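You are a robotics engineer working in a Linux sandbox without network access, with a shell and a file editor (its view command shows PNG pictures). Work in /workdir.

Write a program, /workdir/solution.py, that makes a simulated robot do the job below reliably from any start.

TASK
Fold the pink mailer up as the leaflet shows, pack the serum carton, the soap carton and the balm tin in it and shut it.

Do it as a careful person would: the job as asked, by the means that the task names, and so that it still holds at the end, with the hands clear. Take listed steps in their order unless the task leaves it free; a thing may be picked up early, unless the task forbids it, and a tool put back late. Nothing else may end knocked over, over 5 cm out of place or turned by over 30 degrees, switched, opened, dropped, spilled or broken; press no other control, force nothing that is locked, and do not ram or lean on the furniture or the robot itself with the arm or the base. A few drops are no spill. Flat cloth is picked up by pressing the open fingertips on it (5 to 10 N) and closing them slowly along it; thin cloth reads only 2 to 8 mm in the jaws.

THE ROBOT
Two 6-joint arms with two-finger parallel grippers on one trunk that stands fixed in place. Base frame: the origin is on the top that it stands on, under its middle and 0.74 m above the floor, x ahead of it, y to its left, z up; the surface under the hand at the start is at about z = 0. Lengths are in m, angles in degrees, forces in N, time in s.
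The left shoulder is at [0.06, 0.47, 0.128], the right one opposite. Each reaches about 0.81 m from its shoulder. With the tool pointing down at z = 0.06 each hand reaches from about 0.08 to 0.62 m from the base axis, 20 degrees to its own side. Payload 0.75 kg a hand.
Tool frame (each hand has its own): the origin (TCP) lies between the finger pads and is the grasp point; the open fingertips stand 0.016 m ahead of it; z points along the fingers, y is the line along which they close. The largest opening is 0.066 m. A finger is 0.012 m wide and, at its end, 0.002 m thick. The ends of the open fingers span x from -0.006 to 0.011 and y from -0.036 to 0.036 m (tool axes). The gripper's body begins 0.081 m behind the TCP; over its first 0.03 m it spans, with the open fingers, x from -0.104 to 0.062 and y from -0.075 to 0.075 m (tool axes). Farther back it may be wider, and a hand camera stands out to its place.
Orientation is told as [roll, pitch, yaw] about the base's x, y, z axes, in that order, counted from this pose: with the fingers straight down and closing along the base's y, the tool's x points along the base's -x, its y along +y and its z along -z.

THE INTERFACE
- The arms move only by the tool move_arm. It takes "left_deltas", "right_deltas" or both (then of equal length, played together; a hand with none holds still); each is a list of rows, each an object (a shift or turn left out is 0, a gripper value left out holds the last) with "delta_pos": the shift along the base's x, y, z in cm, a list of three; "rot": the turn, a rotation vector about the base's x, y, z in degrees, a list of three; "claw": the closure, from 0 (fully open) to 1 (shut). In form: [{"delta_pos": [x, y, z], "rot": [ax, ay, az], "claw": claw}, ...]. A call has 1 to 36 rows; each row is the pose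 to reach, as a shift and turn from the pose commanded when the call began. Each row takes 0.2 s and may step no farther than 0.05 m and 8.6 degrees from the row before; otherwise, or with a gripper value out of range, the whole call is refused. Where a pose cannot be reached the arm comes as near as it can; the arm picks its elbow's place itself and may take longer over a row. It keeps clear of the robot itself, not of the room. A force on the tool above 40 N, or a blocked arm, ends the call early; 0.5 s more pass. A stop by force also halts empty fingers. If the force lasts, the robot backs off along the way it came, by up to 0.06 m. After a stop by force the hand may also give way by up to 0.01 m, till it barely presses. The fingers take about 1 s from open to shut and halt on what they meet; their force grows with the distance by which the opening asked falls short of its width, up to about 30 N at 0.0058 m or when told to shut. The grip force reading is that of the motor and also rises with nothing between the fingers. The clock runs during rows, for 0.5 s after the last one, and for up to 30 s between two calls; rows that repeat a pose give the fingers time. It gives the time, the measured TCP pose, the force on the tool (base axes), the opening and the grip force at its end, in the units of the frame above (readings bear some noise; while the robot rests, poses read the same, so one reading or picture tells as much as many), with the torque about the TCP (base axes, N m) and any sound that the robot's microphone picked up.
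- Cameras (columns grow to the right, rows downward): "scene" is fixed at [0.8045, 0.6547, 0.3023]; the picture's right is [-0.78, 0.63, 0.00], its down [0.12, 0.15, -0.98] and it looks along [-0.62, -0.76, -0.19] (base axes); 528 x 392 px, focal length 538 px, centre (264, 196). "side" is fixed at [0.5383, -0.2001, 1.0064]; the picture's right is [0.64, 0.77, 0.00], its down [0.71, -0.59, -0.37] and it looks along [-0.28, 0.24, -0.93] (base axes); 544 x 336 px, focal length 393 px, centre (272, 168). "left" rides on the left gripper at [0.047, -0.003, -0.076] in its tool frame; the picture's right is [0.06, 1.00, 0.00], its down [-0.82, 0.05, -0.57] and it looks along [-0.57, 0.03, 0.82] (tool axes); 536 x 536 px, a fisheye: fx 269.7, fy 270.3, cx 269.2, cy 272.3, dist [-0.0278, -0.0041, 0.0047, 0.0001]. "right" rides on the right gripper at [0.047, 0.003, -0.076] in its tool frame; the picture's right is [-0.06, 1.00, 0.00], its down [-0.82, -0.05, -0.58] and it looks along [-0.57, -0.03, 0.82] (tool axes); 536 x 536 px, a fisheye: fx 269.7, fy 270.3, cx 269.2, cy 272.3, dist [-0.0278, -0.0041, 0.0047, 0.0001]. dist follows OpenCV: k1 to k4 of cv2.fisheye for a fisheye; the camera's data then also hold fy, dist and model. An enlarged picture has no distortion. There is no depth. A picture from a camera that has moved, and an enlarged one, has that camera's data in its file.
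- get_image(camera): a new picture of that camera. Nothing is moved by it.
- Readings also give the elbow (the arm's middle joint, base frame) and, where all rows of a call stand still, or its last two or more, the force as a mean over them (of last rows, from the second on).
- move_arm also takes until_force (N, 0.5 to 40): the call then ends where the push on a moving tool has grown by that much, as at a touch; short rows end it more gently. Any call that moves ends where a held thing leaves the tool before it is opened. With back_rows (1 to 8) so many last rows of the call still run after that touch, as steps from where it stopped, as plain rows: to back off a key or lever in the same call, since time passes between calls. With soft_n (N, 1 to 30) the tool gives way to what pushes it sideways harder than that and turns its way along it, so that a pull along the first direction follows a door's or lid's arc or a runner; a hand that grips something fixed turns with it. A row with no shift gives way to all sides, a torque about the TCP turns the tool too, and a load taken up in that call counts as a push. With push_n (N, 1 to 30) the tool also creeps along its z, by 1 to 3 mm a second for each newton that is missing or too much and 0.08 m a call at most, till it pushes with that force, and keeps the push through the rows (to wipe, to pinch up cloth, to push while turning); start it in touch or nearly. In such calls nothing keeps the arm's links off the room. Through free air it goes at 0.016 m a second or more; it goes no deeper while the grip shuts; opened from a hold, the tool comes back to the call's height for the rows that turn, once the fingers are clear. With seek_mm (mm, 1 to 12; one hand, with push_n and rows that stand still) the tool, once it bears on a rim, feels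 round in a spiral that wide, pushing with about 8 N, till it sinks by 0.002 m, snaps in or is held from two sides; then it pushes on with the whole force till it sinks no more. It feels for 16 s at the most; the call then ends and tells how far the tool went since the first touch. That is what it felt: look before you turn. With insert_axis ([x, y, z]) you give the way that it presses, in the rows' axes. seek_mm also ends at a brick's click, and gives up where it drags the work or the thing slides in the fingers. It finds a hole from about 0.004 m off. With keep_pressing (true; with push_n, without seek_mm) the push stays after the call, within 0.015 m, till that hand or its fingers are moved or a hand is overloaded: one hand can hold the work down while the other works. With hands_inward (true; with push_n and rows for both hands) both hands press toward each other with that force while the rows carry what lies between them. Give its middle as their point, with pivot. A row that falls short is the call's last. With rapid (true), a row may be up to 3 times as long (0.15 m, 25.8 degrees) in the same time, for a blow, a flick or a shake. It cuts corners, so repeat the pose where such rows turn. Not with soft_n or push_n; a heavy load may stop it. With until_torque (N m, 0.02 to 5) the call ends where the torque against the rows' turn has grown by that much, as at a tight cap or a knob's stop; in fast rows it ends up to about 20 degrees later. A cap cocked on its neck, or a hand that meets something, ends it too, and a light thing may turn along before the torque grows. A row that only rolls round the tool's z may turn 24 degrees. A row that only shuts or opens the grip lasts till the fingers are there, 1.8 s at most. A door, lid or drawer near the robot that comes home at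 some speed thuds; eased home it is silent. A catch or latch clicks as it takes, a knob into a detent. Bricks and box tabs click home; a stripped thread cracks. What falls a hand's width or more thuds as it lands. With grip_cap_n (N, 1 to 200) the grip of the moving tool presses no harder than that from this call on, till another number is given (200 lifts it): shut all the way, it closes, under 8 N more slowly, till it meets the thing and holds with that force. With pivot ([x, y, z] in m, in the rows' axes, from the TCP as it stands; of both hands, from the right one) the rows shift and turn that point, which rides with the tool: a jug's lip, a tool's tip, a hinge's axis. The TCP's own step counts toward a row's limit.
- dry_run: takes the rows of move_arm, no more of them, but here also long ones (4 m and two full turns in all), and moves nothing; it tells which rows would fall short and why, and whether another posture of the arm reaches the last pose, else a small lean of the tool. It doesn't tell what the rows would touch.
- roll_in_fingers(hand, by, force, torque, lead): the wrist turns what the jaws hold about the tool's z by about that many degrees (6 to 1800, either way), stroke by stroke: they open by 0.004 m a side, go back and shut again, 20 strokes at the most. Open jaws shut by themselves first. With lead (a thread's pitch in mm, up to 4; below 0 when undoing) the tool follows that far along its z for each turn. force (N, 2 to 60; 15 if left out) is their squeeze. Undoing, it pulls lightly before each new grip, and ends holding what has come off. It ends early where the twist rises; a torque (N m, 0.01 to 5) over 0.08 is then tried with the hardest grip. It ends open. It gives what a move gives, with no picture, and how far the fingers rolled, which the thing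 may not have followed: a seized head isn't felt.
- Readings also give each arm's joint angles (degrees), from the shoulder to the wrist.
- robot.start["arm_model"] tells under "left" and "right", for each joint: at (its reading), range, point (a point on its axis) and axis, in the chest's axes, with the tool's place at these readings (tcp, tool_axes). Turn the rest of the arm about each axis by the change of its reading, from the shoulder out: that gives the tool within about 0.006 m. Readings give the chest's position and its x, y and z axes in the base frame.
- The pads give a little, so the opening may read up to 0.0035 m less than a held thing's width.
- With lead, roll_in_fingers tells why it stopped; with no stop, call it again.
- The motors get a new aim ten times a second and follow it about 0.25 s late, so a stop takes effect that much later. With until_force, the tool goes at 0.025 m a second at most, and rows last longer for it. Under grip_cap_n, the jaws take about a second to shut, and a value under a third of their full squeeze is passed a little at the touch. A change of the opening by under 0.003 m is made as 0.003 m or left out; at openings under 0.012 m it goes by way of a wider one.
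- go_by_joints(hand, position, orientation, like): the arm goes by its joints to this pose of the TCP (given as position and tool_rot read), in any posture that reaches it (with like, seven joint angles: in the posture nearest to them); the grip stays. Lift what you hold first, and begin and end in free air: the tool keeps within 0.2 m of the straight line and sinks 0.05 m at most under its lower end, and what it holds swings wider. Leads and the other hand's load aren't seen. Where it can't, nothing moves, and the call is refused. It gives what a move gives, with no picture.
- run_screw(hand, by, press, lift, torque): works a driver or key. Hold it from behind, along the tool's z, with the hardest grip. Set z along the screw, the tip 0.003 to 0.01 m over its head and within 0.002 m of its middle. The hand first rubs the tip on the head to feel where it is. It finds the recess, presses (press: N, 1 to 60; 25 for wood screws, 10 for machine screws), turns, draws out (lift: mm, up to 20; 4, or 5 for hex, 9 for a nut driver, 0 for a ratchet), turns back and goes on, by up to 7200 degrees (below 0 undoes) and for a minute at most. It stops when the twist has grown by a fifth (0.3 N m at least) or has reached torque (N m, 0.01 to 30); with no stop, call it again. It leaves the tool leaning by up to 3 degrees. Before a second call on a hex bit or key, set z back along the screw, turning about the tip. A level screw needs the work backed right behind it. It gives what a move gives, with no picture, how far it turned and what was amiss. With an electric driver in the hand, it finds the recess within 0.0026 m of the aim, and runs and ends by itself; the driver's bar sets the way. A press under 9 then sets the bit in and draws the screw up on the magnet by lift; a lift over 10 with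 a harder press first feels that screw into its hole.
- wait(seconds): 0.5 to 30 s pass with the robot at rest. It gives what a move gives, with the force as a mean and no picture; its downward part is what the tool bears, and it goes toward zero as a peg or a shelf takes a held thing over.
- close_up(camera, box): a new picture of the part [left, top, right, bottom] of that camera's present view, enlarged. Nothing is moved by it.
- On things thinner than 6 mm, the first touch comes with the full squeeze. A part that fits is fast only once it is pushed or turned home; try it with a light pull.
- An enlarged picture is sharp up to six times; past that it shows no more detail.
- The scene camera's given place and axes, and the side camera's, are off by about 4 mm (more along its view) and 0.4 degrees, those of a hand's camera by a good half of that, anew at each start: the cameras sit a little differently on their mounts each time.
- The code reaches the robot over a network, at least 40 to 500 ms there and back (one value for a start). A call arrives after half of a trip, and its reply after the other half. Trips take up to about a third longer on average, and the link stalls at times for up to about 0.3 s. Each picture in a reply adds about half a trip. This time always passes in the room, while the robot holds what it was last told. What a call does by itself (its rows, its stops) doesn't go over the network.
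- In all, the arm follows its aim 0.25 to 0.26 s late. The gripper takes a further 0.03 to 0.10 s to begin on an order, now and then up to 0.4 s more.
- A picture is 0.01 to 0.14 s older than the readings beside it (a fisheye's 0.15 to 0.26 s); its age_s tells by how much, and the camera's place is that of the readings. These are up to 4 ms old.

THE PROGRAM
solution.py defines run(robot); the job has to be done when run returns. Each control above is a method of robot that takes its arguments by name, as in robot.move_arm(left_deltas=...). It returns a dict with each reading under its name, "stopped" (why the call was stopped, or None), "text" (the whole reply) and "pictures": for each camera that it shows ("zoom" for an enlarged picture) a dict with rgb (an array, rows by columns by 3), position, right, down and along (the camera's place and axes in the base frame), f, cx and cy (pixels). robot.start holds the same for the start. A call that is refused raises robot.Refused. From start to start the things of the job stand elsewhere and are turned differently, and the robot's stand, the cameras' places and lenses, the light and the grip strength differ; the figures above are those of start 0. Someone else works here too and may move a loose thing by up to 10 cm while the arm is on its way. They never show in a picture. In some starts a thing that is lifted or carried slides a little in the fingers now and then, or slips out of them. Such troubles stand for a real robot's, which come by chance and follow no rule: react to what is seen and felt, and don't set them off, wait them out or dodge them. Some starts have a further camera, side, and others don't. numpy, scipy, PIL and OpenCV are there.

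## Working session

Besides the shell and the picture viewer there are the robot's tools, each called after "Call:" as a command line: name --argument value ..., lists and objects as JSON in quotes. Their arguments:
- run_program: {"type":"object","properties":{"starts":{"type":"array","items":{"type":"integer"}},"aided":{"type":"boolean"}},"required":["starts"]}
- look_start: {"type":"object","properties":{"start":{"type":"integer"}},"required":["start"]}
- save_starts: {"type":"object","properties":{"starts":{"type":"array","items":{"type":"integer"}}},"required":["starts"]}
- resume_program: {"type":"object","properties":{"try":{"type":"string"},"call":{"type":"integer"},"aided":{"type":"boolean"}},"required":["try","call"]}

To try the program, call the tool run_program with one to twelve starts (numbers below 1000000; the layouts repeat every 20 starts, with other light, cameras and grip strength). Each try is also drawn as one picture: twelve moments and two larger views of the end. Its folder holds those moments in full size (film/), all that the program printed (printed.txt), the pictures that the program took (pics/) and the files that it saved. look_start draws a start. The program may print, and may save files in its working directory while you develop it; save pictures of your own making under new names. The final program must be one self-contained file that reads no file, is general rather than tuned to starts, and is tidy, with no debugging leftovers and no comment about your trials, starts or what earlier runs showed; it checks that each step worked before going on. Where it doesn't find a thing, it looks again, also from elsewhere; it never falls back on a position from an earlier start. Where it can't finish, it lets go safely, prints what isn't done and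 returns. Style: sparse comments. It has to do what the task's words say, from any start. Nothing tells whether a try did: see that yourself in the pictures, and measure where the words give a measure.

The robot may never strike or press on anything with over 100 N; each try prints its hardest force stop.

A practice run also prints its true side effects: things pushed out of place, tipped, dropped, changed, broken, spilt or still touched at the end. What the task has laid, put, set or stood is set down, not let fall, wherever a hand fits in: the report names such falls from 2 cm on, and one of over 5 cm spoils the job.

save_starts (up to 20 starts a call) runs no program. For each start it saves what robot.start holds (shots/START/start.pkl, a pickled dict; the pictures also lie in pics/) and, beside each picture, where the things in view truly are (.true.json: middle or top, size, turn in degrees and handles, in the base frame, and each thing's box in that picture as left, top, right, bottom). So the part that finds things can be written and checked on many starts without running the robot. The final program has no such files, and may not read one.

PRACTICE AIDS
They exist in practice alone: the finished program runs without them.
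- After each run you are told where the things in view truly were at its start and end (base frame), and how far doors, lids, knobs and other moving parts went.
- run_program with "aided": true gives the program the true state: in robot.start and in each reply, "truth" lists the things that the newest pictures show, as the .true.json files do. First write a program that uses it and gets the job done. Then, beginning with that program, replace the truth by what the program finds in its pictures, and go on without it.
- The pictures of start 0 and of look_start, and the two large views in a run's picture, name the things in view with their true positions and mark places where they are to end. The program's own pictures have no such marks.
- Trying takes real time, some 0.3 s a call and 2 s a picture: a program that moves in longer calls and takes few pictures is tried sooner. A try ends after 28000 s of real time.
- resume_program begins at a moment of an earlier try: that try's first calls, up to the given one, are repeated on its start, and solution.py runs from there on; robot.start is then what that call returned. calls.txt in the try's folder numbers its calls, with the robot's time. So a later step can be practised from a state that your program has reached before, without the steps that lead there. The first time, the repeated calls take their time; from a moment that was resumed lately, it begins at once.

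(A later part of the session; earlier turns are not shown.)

```bash
cd /workdir; ls; ls dev; wc -l dev/*.py; cat mk
```

```text
__pycache__
dev
mk
ortho.py
pics
runs
sheet.py
shots
solution.py
start0
v
z
LIB
base.py
calib.py
devx.py
h.py
handmodel.py
job.py
kin.py
model.py
old
plan.py
rig.py
sim.py
tools.py
vision.py
   33 dev/base.py
   43 dev/calib.py
   80 dev/devx.py
    1 dev/h.py
   26 dev/handmodel.py
  309 dev/job.py
   89 dev/kin.py
   50 dev/model.py
  163 dev/plan.py
  167 dev/rig.py
   77 dev/sim.py
   50 dev/tools.py
  145 dev/vision.py
 1233 total
#!/bin/bash
# usage: mk 'dev_run args' [run glob, step]
cd /workdir/dev; cat $(cat LIB) > ../solution.py
if [ -n "$2" ]; then python3 -c "
import base64,glob,pickle,sys
S=pickle.load(open(sorted(glob.glob('/workdir/runs/$2'))[-1]+'/dev.pkl','rb'))['marks']['$3']
for v in S['fixed'].values(): v['rgb']=v['rgb'][...,:0]; v.pop('pink',0); v.pop('light',0)
print('import base64\nSTATE=pickle.loads(base64.b64decode(%r))'%base64.b64encode(pickle.dumps(S))); print('resume at call',S['calls'],file=sys.stderr)" >> ../solution.py; fi
echo "def run(robot): dev_run(robot,$1)" >> ../solution.py; python3 -m py_compile ../solution.py; date
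```

```bash
cd /workdir/dev; cat base.py kin.py rig.py
```

```text
import pickle, re, time
from typing import NamedTuple
import cv2
import numpy as np
from scipy import ndimage as ndi
from scipy.optimize import least_squares
from scipy.spatial.transform import Rotation

HANDS = ('left', 'right')
SIDE = {'left': 1, 'right': -1}
DOWN = np.diag([-1., 1., -1.])
UP = np.array([0., 0., 1.])


def vec(*a): return np.array(a, float)
def unit(v): return v / np.linalg.norm(v)
def sin(a): return np.sin(np.radians(a))
def cos(a): return np.cos(np.radians(a))
def atan(y, x): return np.degrees(np.arctan2(y, x))
def wrap(a): return (a + 180) % 360 - 180
def rv(v): return cv2.Rodrigues(np.radians(np.array(v, float)))[0]
def vr(R): return np.degrees(Rotation.from_matrix(R).as_rotvec())
def Rx(a): return np.array([[1, 0, 0], [0, cos(a), -sin(a)], [0, sin(a), cos(a)]])
def Ry(a): return np.array([[cos(a), 0, sin(a)], [0, 1, 0], [-sin(a), 0, cos(a)]])
def Rz(a): return np.array([[cos(a), -sin(a), 0], [sin(a), cos(a), 0], [0, 0, 1]])
def rpy(a): return Rz(a[2]) @ Ry(a[1]) @ Rx(a[0]) @ DOWN


def ori(heading, lean, spin=0):
    """Fingers leaning from straight down toward heading; with no spin they close level."""
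    return Rz(heading) @ Ry(-lean) @ Rz(spin) @ DOWN


# ---------------------------------------------------------------- arms (lengths in mm)

ELBOW = vec(59.55, 0, 300)
FORE, HAND = 300., 199.8
TIP = vec(3.5, 0, 16)   # between the fingertips, in the tool's frame
OPEN = 66.


class Pose(NamedTuple):
    """A hand's state: the point between its fingertips, its axes, its opening and the force it bears on the work with."""
    at: np.ndarray
    axes: np.ndarray
    width: float = OPEN
    push: np.ndarray = np.zeros(3)

    @property
    def tool(self): return self.at - self.axes @ TIP, self.axes
    def but(self, **changes): return self._replace(**changes)
    def moved(self, by): return Pose(self.at + by, self.axes, self.width)
    def within(self, p, R): return Pose(p + R @ self.at, R @ self.axes, self.width, R @ self.push)

    def toward(self, to, t):
        return Pose(self.at + t * (to.at - self.at), rv(t * vr(to.axes @ self.axes.T)) @ self.axes,
                    self.width + t * (to.width - self.width), self.push + t * (to.push - self.push))


def divided(paths, now, step, turn):
    """Cuts the hands' paths into equally many short steps."""
    poses = {h: [] for h in paths}
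    for i in range(max(map(len, paths.values()))):
        to = {h: path[min(i, len(path) - 1)] for h, path in paths.items()}
        n = max(max(np.linalg.norm(to[h].at - now[h].at) / step, np.linalg.norm(vr(to[h].axes @ now[h].axes.T)) / turn)
                for h in paths)
        n = max(1, int(np.ceil(n - 1e-6)))
        for h in paths:
            poses[h] += [now[h].toward(to[h], k / n) for k in range(1, n + 1)]
        now = to
    return poses


def shoulder(h): return vec(60, 470 * SIDE[h], 128)


def chain(h, q):
    m, p = -SIDE[h], shoulder(h)
    R = Rz(m * q[0])
    axes = [m * UP, R[:, 1], R[:, 1]]
    R = R @ Ry(q[1])
    elbow = p + R @ ELBOW
    R = R @ Ry(q[2])
    wrist = elbow + R[:, 2] * FORE
    axes.append(m * R[:, 2])
    R = R @ Rz(m * q[3])
    axes.append(R[:, 1])
    R = R @ Ry(q[4]) @ Rz(m * q[5])
    axes.append(m * R[:, 2])
    return wrist + R[:, 2] * HAND, R, np.array([p, p, elbow, elbow, wrist, wrist]), np.array(axes)


def fk(h, q): return chain(h, q)[:2]


def ik(h, p, R):
    m, upper, bend = -SIDE[h], np.linalg.norm(ELBOW), atan(ELBOW[0], ELBOW[2])
    w = p - R[:, 2] * HAND - shoulder(h)
    a, r = atan(w[1], w[0]), np.hypot(w[0], w[1])
    e = np.degrees(np.arccos(np.clip((w @ w - upper ** 2 - FORE ** 2) / (2 * upper * FORE), -1, 1)))
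    s = atan(r, w[2]) - atan(FORE * sin(e), upper + FORE * cos(e))
    W = (Rz(a) @ Ry(s + e)).T @ R
    return vec(m * a, s - bend, e + bend, m * atan(W[1, 2], W[0, 2]),
               atan(np.hypot(W[0, 2], W[1, 2]), W[2, 2]), m * atan(W[2, 1], -W[2, 0]))


def margin(h, pose):
    """Degrees left before the pose runs into a joint limit, a stretched arm or a straight wrist."""
    q = ik(h, *pose.tool)
    return min(q[2] - 22, 170 - q[2], 66 - q[1], q[1] + 100, 122 - q[4], q[4] - 12, 168 - abs(q[5]), 150 - abs(q[3]))


def droop(h, q, push=np.zeros(3)):
    """Each joint's sag under the arm's weight and its push, and half the width of its friction band."""
    p, R, P, A = chain(h, q)
    masses = [((P[1] + P[2]) / 2, .8, 2), ((P[2] + P[4]) / 2, .75, 3), (P[4] + R @ [-20, 0, 100], .8, 6)]
    load = vec(*[sum(np.cross(c - P[j], -.0098 * m * UP) @ A[j] for c, m, n in masses if j < n) for j in range(6)])
    pushed = (np.cross(p + R @ TIP - P, push / 1000) * A).sum(1)
    return (load * [.25, .155, .195, .55, .4, .5] - pushed * [.8, .3, .35, .9, .45, 3],
            vec(.26, .2, .55, .2, .12, .35) + abs(load) * [0, .07, 0, .2, .4, 0])


class Stuck(Exception):
    pass


class Arm:
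    def __init__(self, name):
        self.name = name
        self.offset = np.zeros(6)   # true joint angles less their readings
        self.mount = np.zeros(6)    # the hand camera's shift and turn on its mount
        self.way = np.zeros(6)      # which way each joint last moved, -1 to 1
        self.trim = np.zeros(6)
        self.low = 0.               # how much lower than reckoned its fingertips are
        self.sent = self.aim = None


class Rig:
    """Moves both fingertip points to true poses, making up for joint offsets, sag and friction."""

    def __init__(self, robot):
        self.robot, self.reply = robot, robot.start
        self.arms = {h: Arm(h) for h in HANDS}
        self.sliding, self.heard = True, 0
        self.fixed = {name: self.camera(picture, name) for name, picture in robot.start.get('pictures', {}).items() if name not in HANDS}
        for h in HANDS:
            self.resync(h)

    def call(self, name, **args):
        reply = getattr(self.robot, name)(**args)
        if 'left_position' in reply:
            self.reply = reply
        self.heard += reply['text'].count('click')
        return reply

    def read(self, h):
        return 1000 * vec(*self.reply[h + '_position']), rpy(self.reply[h + '_tool_rot'])

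    def joints(self, h): return ik(h, *self.read(h))
    def width(self, h): return 1000 * self.reply[h + '_grip_width']
    def force(self, h): return vec(*self.reply[h + '_wrist_force'])

    def pose(self, h):
        p, R = fk(h, self.joints(h) + self.arms[h].offset)
        return Pose(p + R @ TIP - self.arms[h].low * UP, R, self.width(h))

    def wanted(self, h, to): return ik(h, *to.moved(self.arms[h].low * UP).tool) - self.arms[h].offset

    def resync(self, h):
        arm = self.arms[h]
        width = arm.aim.width if arm.aim else OPEN
        arm.sent, arm.aim, arm.trim = Pose(*self.read(h), width), self.pose(h).but(width=width), np.zeros(6)

    def jump(self, h, to):
        """Goes through free air by the joints, which also makes the commanded pose known."""
        arm = self.arms[h]
        at, turn = fk(h, self.wanted(h, to))
        angles = Rotation.from_matrix(turn @ DOWN).as_euler('xyz', degrees=True)
        self.call('go_by_joints', hand=h, position=(at / 1000).tolist(), orientation=angles.tolist())
        arm.sent, arm.aim, arm.trim = Pose(at, turn, arm.aim.width), to.but(width=arm.aim.width), np.zeros(6)

    def send(self, rows, **options):
        """Plays the commanded poses; goes on where card merely slipped from between the fingers."""
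        while rows:
            rows = divided(rows, {h: self.arms[h].sent for h in rows}, 48, 8.4)
            deltas, done = {}, min(36, *map(len, rows.values()))
            for h, poses in rows.items():
                p0, R0 = self.arms[h].sent[:2]
                deltas[h + '_deltas'] = [{'delta_pos': ((to.at - p0) / 10).tolist(), 'rot': vr(to.axes @ R0.T).tolist(),
                                          'claw': float(np.clip(1 - to.width / OPEN, 0, 1))} for to in poses[:done]]
                self.arms[h].sent = poses[done - 1]
            reply = self.call('move_arm', **deltas, **options)
            if reply['stopped'] or 'measured one' in reply['text']:
                slipped = re.search(r'row (\d+) .*left the tool', reply['stopped'] or '')
                if not (slipped and self.sliding):
                    for h in HANDS:
                        self.resync(h)
                    raise Stuck('a hand was stopped: %s' % reply['stopped'])
                count, done = max(map(len, rows.values())), max(min(int(slipped[1]), done) - 1, 0)
                for h, arm in self.arms.items():
                    rows.setdefault(h, [arm.sent] * count)
                    arm.sent = Pose(*self.read(h), rows[h][done].width)
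            rows = {h: poses[done:] for h, poses in rows.items() if poses[done:]}

    def go(self, step=25., turn=6., hold=0, lead=.9, **paths):
        """The hands pass the poses of their paths together; lead is the share of the joints' friction made up for."""
        rows = {}
        for h, poses in divided(paths, {h: self.arms[h].aim for h in paths}, step, turn).items():
            arm, last, rows[h] = self.arms[h], self.joints(h), []
            for to in poses:
                q = self.wanted(h, to)
                if margin(h, to) < -3:
                    raise Stuck('the %s hand cannot reach %s %s' % (h, to.at.round(), q.round()))
                arm.way, last = np.clip(arm.way + (q - last) / .12, -1, 1), q
                rows[h].append(self.command(h, to, lead))
            rows[h] += rows[h][-1:] * hold
        for h in paths:
            self.arms[h].aim = paths[h][-1]
        self.send(rows)

    def command(self, h, to, lead=.9):
        arm, q = self.arms[h], self.wanted(h, to)
        sag, band = droop(h, q, to.push)
        return Pose(*fk(h, q - sag + arm.way * band * lead + arm.trim), to.width)

    def travel(self, step=35., hold=0, **paths):
        """Like go, but the hands turn the way round that their joints allow."""
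        fine, now = {h: [] for h in paths}, {h: self.arms[h].aim for h in paths}
        for i in range(max(map(len, paths.values()))):
            to = {h: path[min(i, len(path) - 1)] for h, path in paths.items()}
            ends = {h: [ik(h, *pose.tool) for pose in (now[h], to[h])] for h in paths}
            n = max(max(np.linalg.norm(to[h].at - now[h].at) / step, abs(b - a).max() / 7) for h, (a, b) in ends.items())
            for h, (a, b) in ends.items():
                for t in np.linspace(0, 1, int(n) + 2)[1:]:
                    pose = now[h].toward(to[h], t)
                    fine[h].append(pose.but(axes=fk(h, a + t * (b - a))[1]) if abs(a - b)[[3, 5]].max() > 60 else pose)
            now = to
        for h in paths:
            self.arms[h].trim = np.zeros(6)
        self.go(step=45, turn=8, hold=hold, **fine)

    def miss(self, h): return self.pose(h).at - self.arms[h].aim.at

    def settle(self, *hands, tolerance=.8, tries=3):
        """Works the last few millimetres off in free air."""
        for _ in range(tries):
            rows = {}
            for h in hands:
                arm = self.arms[h]
                if np.linalg.norm(self.miss(h)) > tolerance:
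                    error = self.wanted(h, arm.aim) - self.joints(h)
                    error[abs(error) < [.04, .04, .05, .15, .1, .5]] = 0
                    onward = error * arm.way > .8 * abs(error)
                    arm.trim = np.clip(arm.trim + error * np.where(onward, 1, .4), -1, 1)
                    arm.way = np.where(error != 0, np.sign(error), arm.way)
                    rows[h] = [self.command(h, arm.aim)]
            if rows:
                self.send(rows)

    def camera(self, picture, name):
        """The picture with its camera's place in mm, corrected for a hand's calibration."""
        view = dict(picture, position=1000 * picture['position'], axes=np.c_[picture['right'], picture['down'], picture['along']])
        view['axes'] = Rotation.from_matrix(view['axes']).as_matrix()
        view['name'] = name
        if name in HANDS:
            p, R = self.read(name)
            view['joints'] = self.joints(name)
            view['seat'] = R.T @ (view['position'] - p), R.T @ view['axes']
            view['position'], view['axes'] = seated(view, self.arms[name].offset, self.arms[name].mount)
        return view

    def look(self, name):
        return self.camera(self.call('get_image', camera=name)['pictures'][name], name)

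    def zoom(self, name, centre, half):
        """An enlarged picture by a fixed camera of what lies this far round a point."""
        view = self.fixed[name]
        size = vec(*view['rgb'].shape[1::-1])
        reach = size * np.clip(half * view['f'] / ((centre - view['position']) @ view['axes'][:, 2]) / size[1], 1 / 12, 1 / 2)
        middle = np.clip(project(view, centre), reach, size - reach)
        reply = self.call('close_up', camera=name, box=[*map(float, middle - reach), *map(float, middle + reach)])
        return self.camera(reply['pictures']['zoom'], name)


def seated(view, offset, mount):
    p, R = fk(view['name'], view['joints'] + offset)
    return p + R @ (view['seat'][0] + mount[:3]), R @ rv(mount[3:]) @ view['seat'][1]
```

```bash
cd /workdir/dev; cat model.py vision.py calib.py
```

```text
# ---------------------------------------------------------------- the mailer
# Its frame: the middle of its floor, u toward the front wall, v to the left of that, z up.

CARD = 3.


def both_sides(points): return vec(*points, *[(u, -v) for u, v in points[::-1]])


def blank():
    """Panels by name: (parent, hinge point, hinge axis, outline on the flat blank)."""
    ear = vec((62.3, 94.5), (62.3, 146.3), (66.3, 150.3), (102.4, 150.3), (115.6, 125.8), (118.2, 94.5))
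    wing = vec((-122.8, 87.8), (-123.6, 94.6), (-126.4, 102.6), (-133.2, 112.6), (-142, 120.6), (-154, 128.6),
               (-171.6, 138.8), (-209.6, 138.8), (-227.2, 87.8))
    inner = both_sides([(165.5, 56.4), (225.2, 53.6), (225.2, 42.4), (228, 40.6), (228, 21.8), (225.2, 20)])[:, ::-1]
    panels = {
        'floor': (None, None, None, both_sides([(59, 98), (-59, 98)])),
        'front': ('floor', (59, 0), (0, -1), both_sides([(109.6, 2), (114.5, 9), (120.3, 10.7), (120.3, 95), (59, 95)])),
        'back': ('floor', (-59, 0), (0, 1), both_sides([(-59, 95), (-119.7, 95)])),
        'lid': ('back', (-119.7, 0), (0, 1), both_sides([(-119.7, 87.8), (-234, 87.8)])),
        'tuck': ('lid', (-234, 0), (0, 1),
                 both_sides([(-234, 82.4), (-269, 82.4), (-277, 81), (-283.3, 76.5), (-287.7, 70), (-289.2, 62)]))}
    for s in (1, -1):
        panels['front ear', s] = 'front', (0, 94.5 * s), (s, 0), ear * [1, s]
        panels['back ear', s] = 'back', (0, 94.5 * s), (s, 0), ear * [-1, s]
        panels['outer', s] = 'floor', (0, 98 * s), (s, 0), both_sides([(98 * s, 60.4), (159.5 * s, 60.4)])[:, ::-1]
        panels['top', s] = ('outer', s), (0, 159.5 * s), (s, 0), both_sides([(159.5 * s, 56.6), (165.5 * s, 56.4)])[:, ::-1]
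        panels['inner', s] = ('top', s), (0, 165.5 * s), (s, 0), inner * [1, s]
        panels['wing', s] = 'lid', (0, 87.8 * s), (s, 0), wing * [1, s]
    return panels


PANELS = blank()
SLOTS = [vec((18.4, 89.7), (43.6, 89.7), (43.6, 94.5), (18.4, 94.5)) * [a, b] for a in (1, -1) for b in (1, -1)]


def placed(place):
    """The mailer's frame from (x, y, heading)."""
    return vec(place[0], place[1], 0), Rz(place[2])


def frames(angles, floor=(np.zeros(3), np.eye(3))):
    out = {'floor': floor}
    for name, (parent, point, axis, _) in PANELS.items():
        if parent:
            (p, R), hinge, turn = out[parent], vec(*point, CARD / 2), rv(vec(*axis, 0) * angles.get(name, 0.))
            out[name] = p + R @ (hinge - turn @ hinge), R @ turn
    return out


# ---------------------------------------------------------------- seeing

def project(view, points):
    x, y, z = np.moveaxis((points - view['position']) @ view['axes'], -1, 0)
    if view.get('model') == 'fisheye':
        r = np.hypot(x, y) + 1e-9
        t = np.arctan2(r, z)
        s = t * np.polyval([*view['dist'][::-1], 1], t * t) / r
    else:
        s = 1 / np.maximum(z, 1.)
    return np.stack([view['cx'] + view['f'] * x * s, view['cy'] + view.get('fy', view['f']) * y * s], -1)


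def rays(view, pixels):
    x, y = (pixels[..., 0] - view['cx']) / view['f'], (pixels[..., 1] - view['cy']) / view.get('fy', view['f'])
    z = np.ones_like(x)
    if view.get('model') == 'fisheye':
        t = r = np.hypot(x, y) + 1e-9
        for _ in range(5):
            t = r / np.polyval([*view['dist'][::-1], 1], t * t)
        x, y, z = x / r * np.sin(t), y / r * np.sin(t), np.cos(t)
    d = np.stack([x, y, z], -1) @ view['axes'].T
    return d / np.linalg.norm(d, axis=-1, keepdims=True)


def sample(image, pixels, outside=np.nan):
    return ndi.map_coordinates(image, [pixels[..., 1] - .5, pixels[..., 0] - .5], order=1, cval=outside)


def shifted(view, change):
    return dict(view, position=view['position'] + change[:3], axes=rv(change[3:6]) @ view['axes'])


def develop(view):
    """Adds maps of pinkness (0 on grey, 1 on the mailer) and of brightness (1 on the table)."""
    if 'pink' not in view:
        rgb = cv2.GaussianBlur(view['rgb'].astype(np.float32), (0, 0), .7) + 6
        red, blue, light = np.log(rgb[..., 0] / rgb[..., 1]), np.log(rgb[..., 2] / rgb[..., 1]), rgb.mean(2)
        lit = light > .6 * np.percentile(light, 85)
        grey = lit & (red < np.percentile(red[lit], 5) + .2)
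        red, blue = red - np.median(red[grey]), blue - np.median(blue[grey])
        view['pink'] = np.clip((red + 2 * np.minimum(blue, 0)) / .4, 0, 1.3)
        view['light'] = light / np.percentile(light[lit], 60)
    return view


def flat_blank(scale):
    mask = np.zeros((int(640 * scale),) * 2, np.float32)
    for *_, outline in PANELS.values():
        cv2.fillPoly(mask, [np.round(((outline[:, ::-1] + 320) * scale - .5) * 16).astype(np.int32)], 1, shift=4)
    return mask


def rim_points():
    mask, points, normals = flat_blank(2), [], []
    def solid(p): return mask[int((p[0] + 320) * 2), int((p[1] + 320) * 2)] > 0
    for *_, outline in PANELS.values():
        for a, b in zip(outline, np.roll(outline, -1, 0)):
            along = unit(b - a)
            for s in np.arange(3, np.linalg.norm(b - a) - 2, 5):
                for n in (along[::-1] * [1, -1], along[::-1] * [-1, 1]):
                    p = a + s * along
                    if solid(p - 1.5 * n) and not solid(p + 1.5 * n) and not solid(p + 7 * n):
                        points.append((*p, CARD))
                        normals.append((*n, 0))
    return vec(*points), vec(*normals)


RIM, RIM_NORMALS = rim_points()


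def spot_blank(views):
    """Slides the blank's shape over the table as the views show it; gives its place and how much of it is seen."""
    cell = 5
    x, y = np.meshgrid(np.arange(-250, 800, cell), np.arange(-700, 700, cell), indexing='ij')
    table = np.stack([x + cell / 2, y + cell / 2, 0 * x + CARD], -1)
    votes = np.zeros(x.shape, np.float32)
    for view in map(develop, views):
        at = project(view, table)
        pink, light = sample(view['pink'], at, 0), sample(view['light'], at, 0)
        votes += np.where(light < .35, 0, np.where(pink > .5, 1, np.where(light > .6, -1, 0))) * (x > -30)
    shape, best = flat_blank(1 / cell), (-np.inf, None)
    shape -= .5 * (cv2.dilate(shape, np.ones((9, 9))) - shape)
    for heading in range(-180, 180, 3):
        turned = cv2.warpAffine(shape, cv2.getRotationMatrix2D((63.5, 63.5), heading, 1), shape.shape)
        score = cv2.matchTemplate(votes, turned, cv2.TM_CCORR)
        i, j = np.unravel_index(score.argmax(), score.shape)
        if score[i, j] > best[0]:
            best = score[i, j], vec(x[i, j] + 320, y[i, j] + 320, heading)
    return best[1], best[0] / shape.clip(0).sum()


def fit_view(view, place, reach=(26, 18, 12, 7, 4, 3)):
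    """Finds where the camera stands relative to the flat blank, from the blank's rim."""
    develop(view)
    p, R = placed(place)
    points, outward = p + RIM @ R.T, RIM_NORMALS @ R.T
    change, rows = np.zeros(6), np.arange(len(points))
    for wide in reach:
        now = shifted(view, change)
        at = project(now, points)
        normal = (project(now, points + np.cross(outward, UP)) - at)[:, ::-1] * [1, -1]
        normal *= np.sign(((project(now, points + outward) - at) * normal).sum(1, keepdims=True))
        normal /= np.linalg.norm(normal, axis=1, keepdims=True) + 1e-9
        steps = np.arange(-wide - 3, wide + 3.01, .5)
        line = at[:, None] + normal[:, None] * steps[:, None]
        pink, light = sample(view['pink'], line), sample(view['light'], line, 0)
        drop = np.nan_to_num((pink * light.clip(0, .5) * 2)[:, :-4] - (pink * light.clip(0, .5) * 2)[:, 4:])
        k = drop[:, 4:-4].argmax(1) + 4
        a, b, c = drop[rows, k - 1], drop[rows, k], drop[rows, k + 1]
        good = (b > .22) & (light[rows, k + 8] > .55 * light[rows, k - 4]) & (light[rows, k - 4] > .3)
        if good.sum() < 30:
            return None
        target = at + normal * (steps[k + 2] + np.clip(.25 * (a - c) / np.minimum(a - 2 * b + c, -1e-6), -.5, .5))[:, None]
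        fit = least_squares(lambda x: np.r_[((project(shifted(view, x), points[good]) - target[good]) * normal[good]).sum(1),
                                            x[:3] / 60, x[3:] / 10], change, loss='cauchy', f_scale=wide / 6)
        change = fit.x
    close = abs(fit.fun[:-6]) < .8
    if close.sum() < 45 or close.mean() < .6:
        return None
    found = shifted(view, change)
    spread = np.linalg.inv(fit.jac.T @ fit.jac) * .7 ** 2 + np.diag([.4] * 3 + [.08] * 3) ** 2
    return dict(view=view, position=R.T @ (found['position'] - p), axes=R.T @ found['axes'],
                weight=np.linalg.inv(np.linalg.cholesky(spread)), count=close.sum())


def solve_offsets(sights, place):
    """The mailer's place, and each arm's joint offsets and camera seat, that best explain the sights."""
    prior = np.tile([2, 1.5, 2, 4, 3, 2] + [2] * 3 + [.25] * 3, 2)

    def errors(x):
        (p, R), out = placed(x[:3]), [x[3:] / prior]
        for sight in sights:
            view = sight['view']
            if view['name'] in HANDS:
                own = x[3:].reshape(2, 12)[HANDS.index(view['name'])]
                at, axes = seated(view, own[:6], own[6:])
                out.append(sight['weight'] @ np.r_[p + R @ sight['position'] - at, vr(R @ sight['axes'] @ axes.T)])
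            else:
                out.append(np.r_[(p + R @ sight['position'] - view['position']) / 5, vr(R @ sight['axes'] @ view['axes'].T) / .4])
        return np.concatenate(out)
    fit = least_squares(errors, np.r_[place, np.zeros(24)], loss='soft_l1', f_scale=2)
    return fit.x[:3], fit.x[3:].reshape(2, 12), np.sqrt(np.mean(fit.fun ** 2))


PARK = {h: Pose(vec(300, 400 * SIDE[h], 200), ori(-60 * SIDE[h], 0)) for h in HANDS}


def survey_poses(h, place):
    """Tool poses that show the blank from many sides."""
    p, R = placed(place)
    home, poses = atan(*(p - shoulder(h))[1::-1]), []
    for heading, lean, spin, away, u, v in ((0, 10, 0, 200, -30, 0), (50, 35, -40, 170, -20, 20), (0, 35, 80, 150, -30, -30),
                                            (-50, 35, 40, 170, 0, 0), (0, 30, -80, 130, 0, 60), (0, 0, -130, 150, 0, 20),
                                            (0, 45, 0, 130, -20, 50), (0, 0, 60, 120, -10, 40)):
        turn = ori(home + heading * SIDE[h], lean, spin * SIDE[h])
        at = p + R @ [u, v * SIDE[h], 0] - turn @ [-.12 * away, 0, away]
        at[0] = max(at[0], 215)
        while margin(h, Pose(at, turn)) < 8 and np.linalg.norm((at - shoulder(h))[:2]) > 350:
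            at[:2] += 10 * unit((shoulder(h) - at)[:2])
        if margin(h, Pose(at, turn)) > 0:
            poses.append(Pose(at, turn))
    return poses


def calibrate(rig):
    for h in HANDS:
        rig.jump(h, PARK[h])
    scene = rig.look('scene')
    place, seen = spot_blank([scene])
    sights = []
    for h in ('right', 'left'):
        for pose in survey_poses(h, place):
            rig.travel(hold=3, **{h: [pose]})
            view = rig.look(h)
            known = any(s['view']['name'] == h for s in sights)
            sight = fit_view(view, place if known else spot_blank([view])[0])
            if sight:
                sights.append(sight)
                place, own, rms = solve_offsets(sights, place)
                for name, values in zip(HANDS, own):
                    rig.arms[name].offset, rig.arms[name].mount = values[:6], values[6:]
                    rig.arms[name].aim = rig.pose(name)
        rig.travel(**{h: [PARK[h]]})
    print('calibrated', len(sights), place.round(1), round(rms, 2))
    return place
```

```bash
cd /workdir/dev; cat job.py
```

```text
# ---------------------------------------------------------------- handling

FOLD_PLACE, PACK_PLACE = vec(279, -128, 4), vec(236, -14, 0)
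BOX = {'front': 90, 'back': 90, **{(name, s): 90 for name in ('front ear', 'back ear', 'outer', 'top', 'inner') for s in (1, -1)}}


def other(h): return HANDS[h == 'left']
def along(z, x): return np.c_[x, np.cross(z, x), z]
def inward(h, lean, spin=90): return ori(-90 * SIDE[h], lean, spin * SIDE[h])


def by_lower_tip(point, axes, width=OPEN, push=np.zeros(3)):
    """The pose that brings the lower of the two fingertips to this point."""
    return Pose(point + axes[:, 1] * np.sign(axes[2, 1]) * width / 2, axes, width, push)


def on_panel(pose, panel, **angles):
    """Carries a pose on the flat blank along with a panel of the erected box."""
    return pose.within(*frames({**BOX, **angles})[panel])


class Hands:
    """Moves given in the mailer's frame."""

    def __init__(self, rig, place):
        self.rig, self.place, self.angles = rig, place, {}

    def world(self, paths): return {h: [to.within(*placed(self.place)) for to in path] for h, path in paths.items()}

    def local(self, pose):
        p, R = placed(self.place)
        return pose.within(-R.T @ p, R.T)

    def aim(self, h): return self.local(self.rig.arms[h].aim)
    def pose(self, h): return self.local(self.rig.pose(h))
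    def go(self, step=25., turn=6., hold=0, lead=.9, **paths): self.rig.go(step, turn, hold, lead, **self.world(paths))
    def travel(self, hold=0, **paths): self.rig.travel(hold=hold, **self.world(paths))

    def rise(self, h, z):
        now = self.aim(h)
        if now.at[2] < z - 1:
            self.go(**{h: [now.moved(4 * UP), now.moved(max(z - now.at[2], 4) * UP)]})

    def against(self, h, path, share=.7, **options):
        """Takes this hand along the path while the other, which holds the mailer, bears against its push."""
        holder = self.aim(other(h))
        bearing = [holder.but(push=holder.push * UP - share * to.push * [1, 1, 0]) for to in path]
        self.go(**options, **{h: path, other(h): bearing})

    def land(self, h, to, start=70):
        """Comes down on what lies at this pose, and learns the fingertips' height from the touch."""
        self.travel(**{h: [to.moved(start * UP)]})
        self.go(step=15, **{h: [to.moved(14 * UP), to.moved(7 * UP)]})
        self.rig.settle(h, tries=2)
        self.go(step=2.5, **{h: [to.moved(-UP), to.moved(-UP).but(push=-3 * UP)]})
        arm = self.rig.arms[h]
        arm.low = np.clip(arm.low + self.pose(h).at[2] - to.at[2], -6, 6)

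    def pin(self, h, u, v, axes, force, start):
        """Holds the mailer down with the shut fingertips."""
        to = Pose(vec(u, v, CARD + 5 * abs(axes[2, 0]) + 2 * abs(axes[2, 1])), axes, 0)
        self.land(h, to, start)
        self.go(**{h: [to.but(push=-force * UP)]})

    def drag(self, hands, to, turning):
        """Slides the mailer, which these hands hold, to another place."""
        grips, paths = {h: self.aim(h) for h in hands}, {h: [] for h in hands}
        for t, share in ((.02, .15), (.25, .3), (.5, .3), (.75, .3), (1, .3), (1, 0)):
            for h, grip in grips.items():
                first, last, pose = (grip.within(*placed(self.place + k * (to - self.place))) for k in (0, 1, t))
                push = pose.push + share * (1 - pose.push[2]) * unit(last.at - first.at + 1e-6)
                paths[h].append(pose.but(push=push, axes=pose.axes if turning else first.axes))
        self.rig.go(12, 3, **paths)
        self.place = to

    def lift(self, h, hinge, length, angle, force):
        """Raises a flat panel at the side by the friction of one fingertip on its edge, till the crease takes a set."""
        out = vec(0, SIDE[h], 0)
        def at(a, r, force=0., down=0.):
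            way = out * cos(a) + UP * sin(a)
            return by_lower_tip(hinge + r * way - down * UP, inward(h, 8), 42, -force * way - down * UP)
        self.land(h, at(0, length + 5), 80)
        self.go(step=3, **{h: [at(0, length + 5, 0, .8), at(0, length - 3, 0, .8)]})
        self.go(lead=0, **{h: [at(0, length - 3, f, .8) for f in (force / 2, force)]})
        self.go(lead=0, **{h: [at(a, length - 3, force) for a in np.r_[2:angle + 1:4]]})
        self.go(step=6, **{h: [at(angle, length), at(angle - 4, length + 14)]})

    def fold(self, h, hinge, out, length, axes, width, angle, force, wait=0):
        """Gets a fingertip under a raised panel and pushes it over."""
        def at(a, r, force=0.):
            normal = UP * cos(a) - out * sin(a)
            return by_lower_tip(hinge + r * (out * cos(a) + UP * sin(a)) + 1.5 * (UP - normal), axes, width, force * normal)
        self.travel(**{h: [at(45, length + 45)]})
        self.go(step=15, **{h: [at(8, length + 18)]})
        self.against(h, [at(a, length - 13, force * np.clip(a / 25 - 1, 0, 1)) for a in np.linspace(10, angle, 19)], step=8, hold=3)
        if wait:
            self.rig.call('wait', seconds=wait)
        self.against(h, [at(a, length - 13) for a in np.linspace(angle, 75, 8)] + [at(70, length + 20)], step=10)

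    # The front wall and the ears

    def wedge_front_wall(self):
        """Slides a finger under the raised ear and on under the wall, and lifts that."""
        def at(a, v, push=(0, 0, 0)):
            return by_lower_tip(vec(59 + 46 * cos(a), v, 46 * sin(a)), inward('right', 52), OPEN, vec(*push))
        self.travel(right=[at(4, -172).moved(40 * UP)])
        self.go(step=15, right=[at(4, -165)])
        self.rig.settle('right')
        self.go(step=6, right=[at(4, -135), at(3, -100, (0, 3, 0)), at(3, -80, (0, 4, 0))])
        self.go(step=5, right=[at(a, -80, (-5 * sin(a), 0, 5 * cos(a))) for a in range(10, 61, 10)])
        self.go(step=10, right=[at(40, -84), at(22, -100), at(18, -175)])

    def sweep_front_ear(self, h):
        """Pushes the ear round its upright hinge, low down, so that the wall stays where it is."""
        s = SIDE[h]
        def at(a, force=0.):
            way, normal = vec(-sin(a), s * cos(a), 0), vec(-cos(a), -s * sin(a), 0)
            axes = ori(-s * np.interp(a, [40, 120], [135, 90]), 38, 90 * s)
            return Pose(vec(60, 94.5 * s, 16) + 44 * way - 4 * normal, axes, 0, force * normal)
        self.travel(**{h: [at(-80).moved(70 * UP)]})
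        self.go(step=12, **{h: [at(a, 2 * (a > -30)) for a in np.r_[-80:131:10]]})
        self.go(step=15, **{h: [at(a) for a in (110, 85, 60, 40)] + [at(40).moved(65 * UP)]})

    def crease_front_ear(self, h):
        """Brings the ear on round with one finger and pinches it against the wall."""
        s = SIDE[h]
        axes, hinge = inward(h, 10 if s < 0 else 18, 0), vec(60, 94.5 * s, 40)
        def at(a): return Pose(hinge + 40 * vec(-sin(a), s * cos(a), 0) + [OPEN / 2, 0, 0], axes)
        self.travel(**{h: [at(25).moved(45 * UP)]})
        self.go(step=12, **{h: [at(a) for a in np.r_[25:131:15]]})
        self.go(step=5, hold=8, **{h: [Pose(hinge + [-2, -35 * s, 0], axes, 0)]})
        self.go(step=5, **{h: [at(135)]})
        self.go(step=12, **{h: [at(a) for a in (115, 95, 75)]})

    def on_back_ear(self, angle, width=0, press=8):
        up, out = vec(-cos(angle), 0, sin(angle)), vec(sin(angle), 0, cos(angle))
        return Pose(vec(-59, -94.5, 1.5) + 34 * up + 30 * out, ori(180, angle - 60 + min(angle / 2, 10), 180), width, -press * UP)

    def take_back_ear(self):
        grip = self.on_back_ear(0, 24, 0)
        self.travel(right=[grip.moved(90 * UP), grip.moved(50 * UP)])
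        self.go(step=12, right=[grip])
        self.rig.settle('right')
        self.go(hold=4, right=[grip.but(width=0)])

    def raise_back_wall(self):
        self.go(step=4, turn=4, right=[self.on_back_ear(a) for a in range(0, 94, 3)])

    def leave_back_ear(self):
        self.go(hold=2, right=[self.on_back_ear(92, 0, 0), self.on_back_ear(92, 22, 0)])
        self.go(right=[self.on_back_ear(92, 22, 0).moved(vec(30, 0, 50))])

    # The side walls

    def on_side(self, h, finger, outer, top, inner, r, lean, width, force):
        """The inward (finger = 1) or outward (-1) fingertip on the inner wall, r from its crease."""
        s = SIDE[h]
        def way(a): return vec(0, s * cos(a), sin(a))
        total = outer + top + inner
        tip = vec(8, 98 * s, 1.5) + 61.5 * way(outer) + 6 * way(outer + top) + r * way(total) + 1.5 * way(total - 90)
        return Pose(tip - finger * way(180 - lean) * width / 2, inward(h, lean), width, force * way(total + 90))

    def along_side(self, h, finger, *stages, hold=0):
        stages, path = vec(*stages), []
        for a, b in zip(stages, stages[1:]):
            n = int(max(abs(b - a)[:3].max() / 7, abs(b - a)[3] / 8, abs(b - a)[6] / 4, 1))
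            path += [self.on_side(h, finger, *(a + t * (b - a))) for t in np.linspace(0, 1, n + 1)[1:]]
        self.against(h, path, .8, step=12, hold=hold)

    def raise_side(self, h):
        """Gets a finger under the lifted inner wall and pushes it up until the outer wall stands."""
        start = 0, 0, 9, 66, 35, 40, 0
        self.travel(**{h: [self.on_side(h, -1, *start).moved(60 * UP)]})
        self.go(step=15, **{h: [self.on_side(h, -1, *start)]})
        self.along_side(h, -1, start, (0, 0, 11, 42, 35, 40, 0), (0, 10, 25, 42, 35, 40, 2.5), (90, 10, 25, 42, 35, 40, 2.5))
        self.along_side(h, -1, (90, 10, 25, 42, 35, 40, 0), (25, 5, 20, 42, 35, OPEN, 0))

    def crease_top(self, h):
        """Pushes so near the wall's two creases that the outer one has to give."""
        start, over = (25, 5, 20, 10, 35, OPEN, 0), (90, 100, 25, 10, 20, OPEN, 15)
        self.go(step=10, **{h: [self.on_side(h, -1, *start)]})
        self.rig.settle(h, tries=2)
        self.along_side(h, -1, start, (90, 5, 20, 10, 35, OPEN, 3))
        self.along_side(h, -1, (90, 5, 20, 10, 35, OPEN, 3), (90, 10, 25, 10, 35, OPEN, 13), (90, 50, 25, 10, 35, OPEN, 14))
        self.along_side(h, -1, (90, 50, 25, 10, 35, OPEN, 14), over, hold=12)
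        self.along_side(h, -1, over, (88, 60, 20, 10, 35, OPEN, 2), (32, 48, 15, 10, 35, OPEN, 0))
        self.go(**{h: [self.aim(h).moved(vec(0, 25 * SIDE[h], 45)), self.aim(h).moved(vec(0, 60 * SIDE[h], 70))]})

    def astride(self, h, width, z, down=0., v=95):
        return Pose(vec(8, SIDE[h] * v, z), inward(h, 0), width, -down * UP)

    def roll_side(self, h):
        """One finger stands the outer wall up, the other rolls the inner wall down over the ears."""
        s = SIDE[h]
        def at(a, r=48, lean=48, width=50, force=3.):
            normal = vec(0, -s * sin(a), cos(a))
            tip = vec(8, s * (98 + r * cos(a)), 1.5 + r * sin(a)) - 1.5 * normal
            return by_lower_tip(tip, inward(h, lean), width, force * normal)
        def squeezing(width, z, down): return self.astride(h, width, z, down, 99.5 - max(width, 9) / 2)
        near = at(42, force=0).moved(vec(0, 55 * s, 0))
        self.travel(**{h: [near.moved(90 * UP), near]})
        self.go(step=10, **{h: [at(42, force=1)]})
        self.go(step=8, **{h: [at(a) for a in range(48, 91, 6)]})
        self.go(step=6, **{h: [at(90, 38, 35, 58, 2)]})
        self.along_side(h, 1, (90, 72, 20, 40, 35, 58, 3), (90, 92, 25, 40, 14, 48, 4), (90, 95, 40, 40, 0, 38, 4))
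        self.go(step=4, hold=2, **{h: [squeezing(38, 15, 3)]})
        self.go(hold=3, **{h: [squeezing(w, 13, 5) for w in (34, 30, 26, 22, 18, 14, 10, 5, 0)]})

    def leave_side(self, h):
        """Eases the pinch so that the tabs drop into their slots."""
        self.go(hold=4, **{h: [self.astride(h, 12, 13, 4)]})
        self.go(hold=1, **{h: [self.astride(h, 24, 13)]})
        self.go(**{h: [self.astride(h, 24, 85)]})

    def seat_side(self, h):
        """Presses on the inner edge of the wall's top, which drives the tabs home."""
        def at(z, force=0.): return Pose(vec(20, 91 * SIDE[h], z), inward(h, 0, 180), 0, -force * UP)
        self.travel(**{h: [at(90)]})
        self.go(step=5, **{h: [at(72)]})
        self.rig.settle(h)
        self.go(step=3, hold=2, **{h: [at(65, f) for f in (0, 5, 10, 15, 20)]})
        self.go(**{h: [at(66), at(90)]})

    def take_side(self, h):
        self.travel(**{h: [self.astride(h, 26, 85)]})
        self.go(step=12, **{h: [self.astride(h, 26, 30)]})
        self.rig.settle(h)
        self.go(hold=4, **{h: [self.astride(h, 0, 30)]})
        self.go(**{h: [self.astride(h, 0, 30, 6)]})

    def let_side_go(self, h):
        self.go(hold=3, **{h: [self.aim(h).but(push=0 * UP), self.aim(h).but(width=24, push=0 * UP)]})
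        self.rise(h, 90)

    # The lid

    def on_tuck(self, h, angle, width=0, down=0., back=0.):
        s = SIDE[h]
        axes = along(vec(cos(35), -s * sin(35), 0), vec(sin(35), s * cos(35), 0))
        return on_panel(Pose(vec(-250, 10 * s, 1.5) - back * axes[:, 2], axes, width), 'tuck', tuck=angle).but(push=-down * UP)

    def take_tuck(self, h, angle):
        self.travel(**{h: [self.on_tuck(h, angle, 40, back=130), self.on_tuck(h, angle, 40, back=70)]})
        self.go(step=15, **{h: [self.on_tuck(h, angle, 40)]})
        self.rig.settle(h)
        self.go(hold=5, **{h: [self.on_tuck(h, angle)]})

    def crease_tuck(self, h):
        self.go(hold=2, **{h: [self.on_tuck(h, a, 0, 8) for a in range(0, 106, 5)]})
        self.go(**{h: [self.on_tuck(h, a, 0, 8) for a in range(100, 54, -5)]})

    def leave_tuck(self, h, angle):
        self.go(hold=2, **{h: [self.on_tuck(h, angle), self.on_tuck(h, angle, 24)]})
        self.go(**{h: [self.on_tuck(h, angle, 24, back=110)]})

    def on_wing(self, h, angle, force=0.):
        s, width = SIDE[h], 4 + 40 * max(sin(angle), 0)
        at = vec(40 * sin(angle) - 59.5 - width / 2, s * (89 + 40 * cos(angle)), 119)
        return Pose(at, ori(-87 * s, 68), width, force * vec(max(cos(angle), 0), -s * sin(angle), 0))

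    def pinch_wing(self, h):
        """Brings the wing round with one finger and pinches it against the lid."""
        start = self.on_wing(h, -45)
        self.travel(**{h: [start.moved(vec(30, 95 * SIDE[h], 50)), start.moved(vec(0, 45 * SIDE[h], 5)), start]})
        self.rig.settle(h, tries=2)
        self.against(h, [self.on_wing(h, a, np.interp(a, [-10, 15], [0, 2.5])) for a in range(-41, 156, 7)], step=8)
        self.against(h, [self.on_wing(h, 180).moved(vec(4, 0, 0)).but(width=0)], hold=5)

    def leave_wing(self, h):
        path = [self.on_wing(h, a) for a in range(165, 74, -10)]
        self.go(step=8, **{h: path + [path[-1].moved(vec(0, 60 * SIDE[h], 25))]})

    def shut_lid(self):
        """One finger bends the tuck under and the other brings the lid down, with the left hand behind the box."""
        def spot(panel, u, tuck, lid, force, off=0.):
            return on_panel(Pose(vec(u, 15, -off), DOWN, 0, force * UP), panel, tuck=tuck, lid=lid)

        def held(tip, finger, slope, width, push):
            return Pose(tip - finger * width / 2 * vec(cos(slope), 0, -sin(slope)), Ry(slope) @ ori(90, 15), width, push)

        def bending(tuck, off=0.):
            front = spot('tuck', -263, tuck, 0, np.interp(tuck, [55, 105], [0, 5]), off)
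            return held(front.at, 1, np.interp(tuck, [60, 107], [-5, -22]), np.interp(tuck, [60, 107], [46, 35]), front.push)

        def corner(lid):
            front = spot('tuck', -263, 107, lid, 5)
            rear = spot('lid', np.interp(lid, [0, 50], [-216, -203]), 107, lid, min(lid / 10, 3))
            way = front.at - rear.at
            return held(front.at, 1, atan(-way[2], way[0]), np.linalg.norm(way), front.push + rear.push)

        def pressing(lid, slope, width, force, off=0.):
            rear = spot('lid', -203, 90, lid, force, off)
            return held(rear.at, -1, slope, width, rear.push)

        def both(path, hold=0):
            self.go(step=6, hold=hold, right=path, left=[stop.but(push=vec(max(.2 * to.push[2] - to.push[0], 0), 0, 0)) for to in path])

        stop = Pose(vec(-63, 30, 45), ori(-45, 72), 0)
        self.travel(left=[stop.moved(vec(0, 210, 70)), stop.moved(vec(-45, 140, 40)), stop.moved(vec(-25, 30, 10)), stop.moved(vec(-6, 0, 0))],
                    right=[bending(40, 25).moved(vec(0, -150, 40)), bending(40, 25), bending(40, 4)])
        self.rig.settle(*HANDS)
        both([bending(t) for t in range(44, 108, 7)])
        both([corner(a) for a in range(2, 69, 3)])
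        both([pressing(68, 24, 48, 4), pressing(69, 20, OPEN, 4)], 1)
        both([pressing(a, np.interp(a, [70, 85], [18, 0]), OPEN, 5) for a in range(71, 91, 2)] + [pressing(90, 0, OPEN, 9)], 10)
        both([pressing(90, 0, OPEN, 0), pressing(90, 0, OPEN, 0, 20)])
        self.go(left=[stop.moved(vec(-25, 30, 10)), stop.moved(vec(-45, 140, 60))])
```

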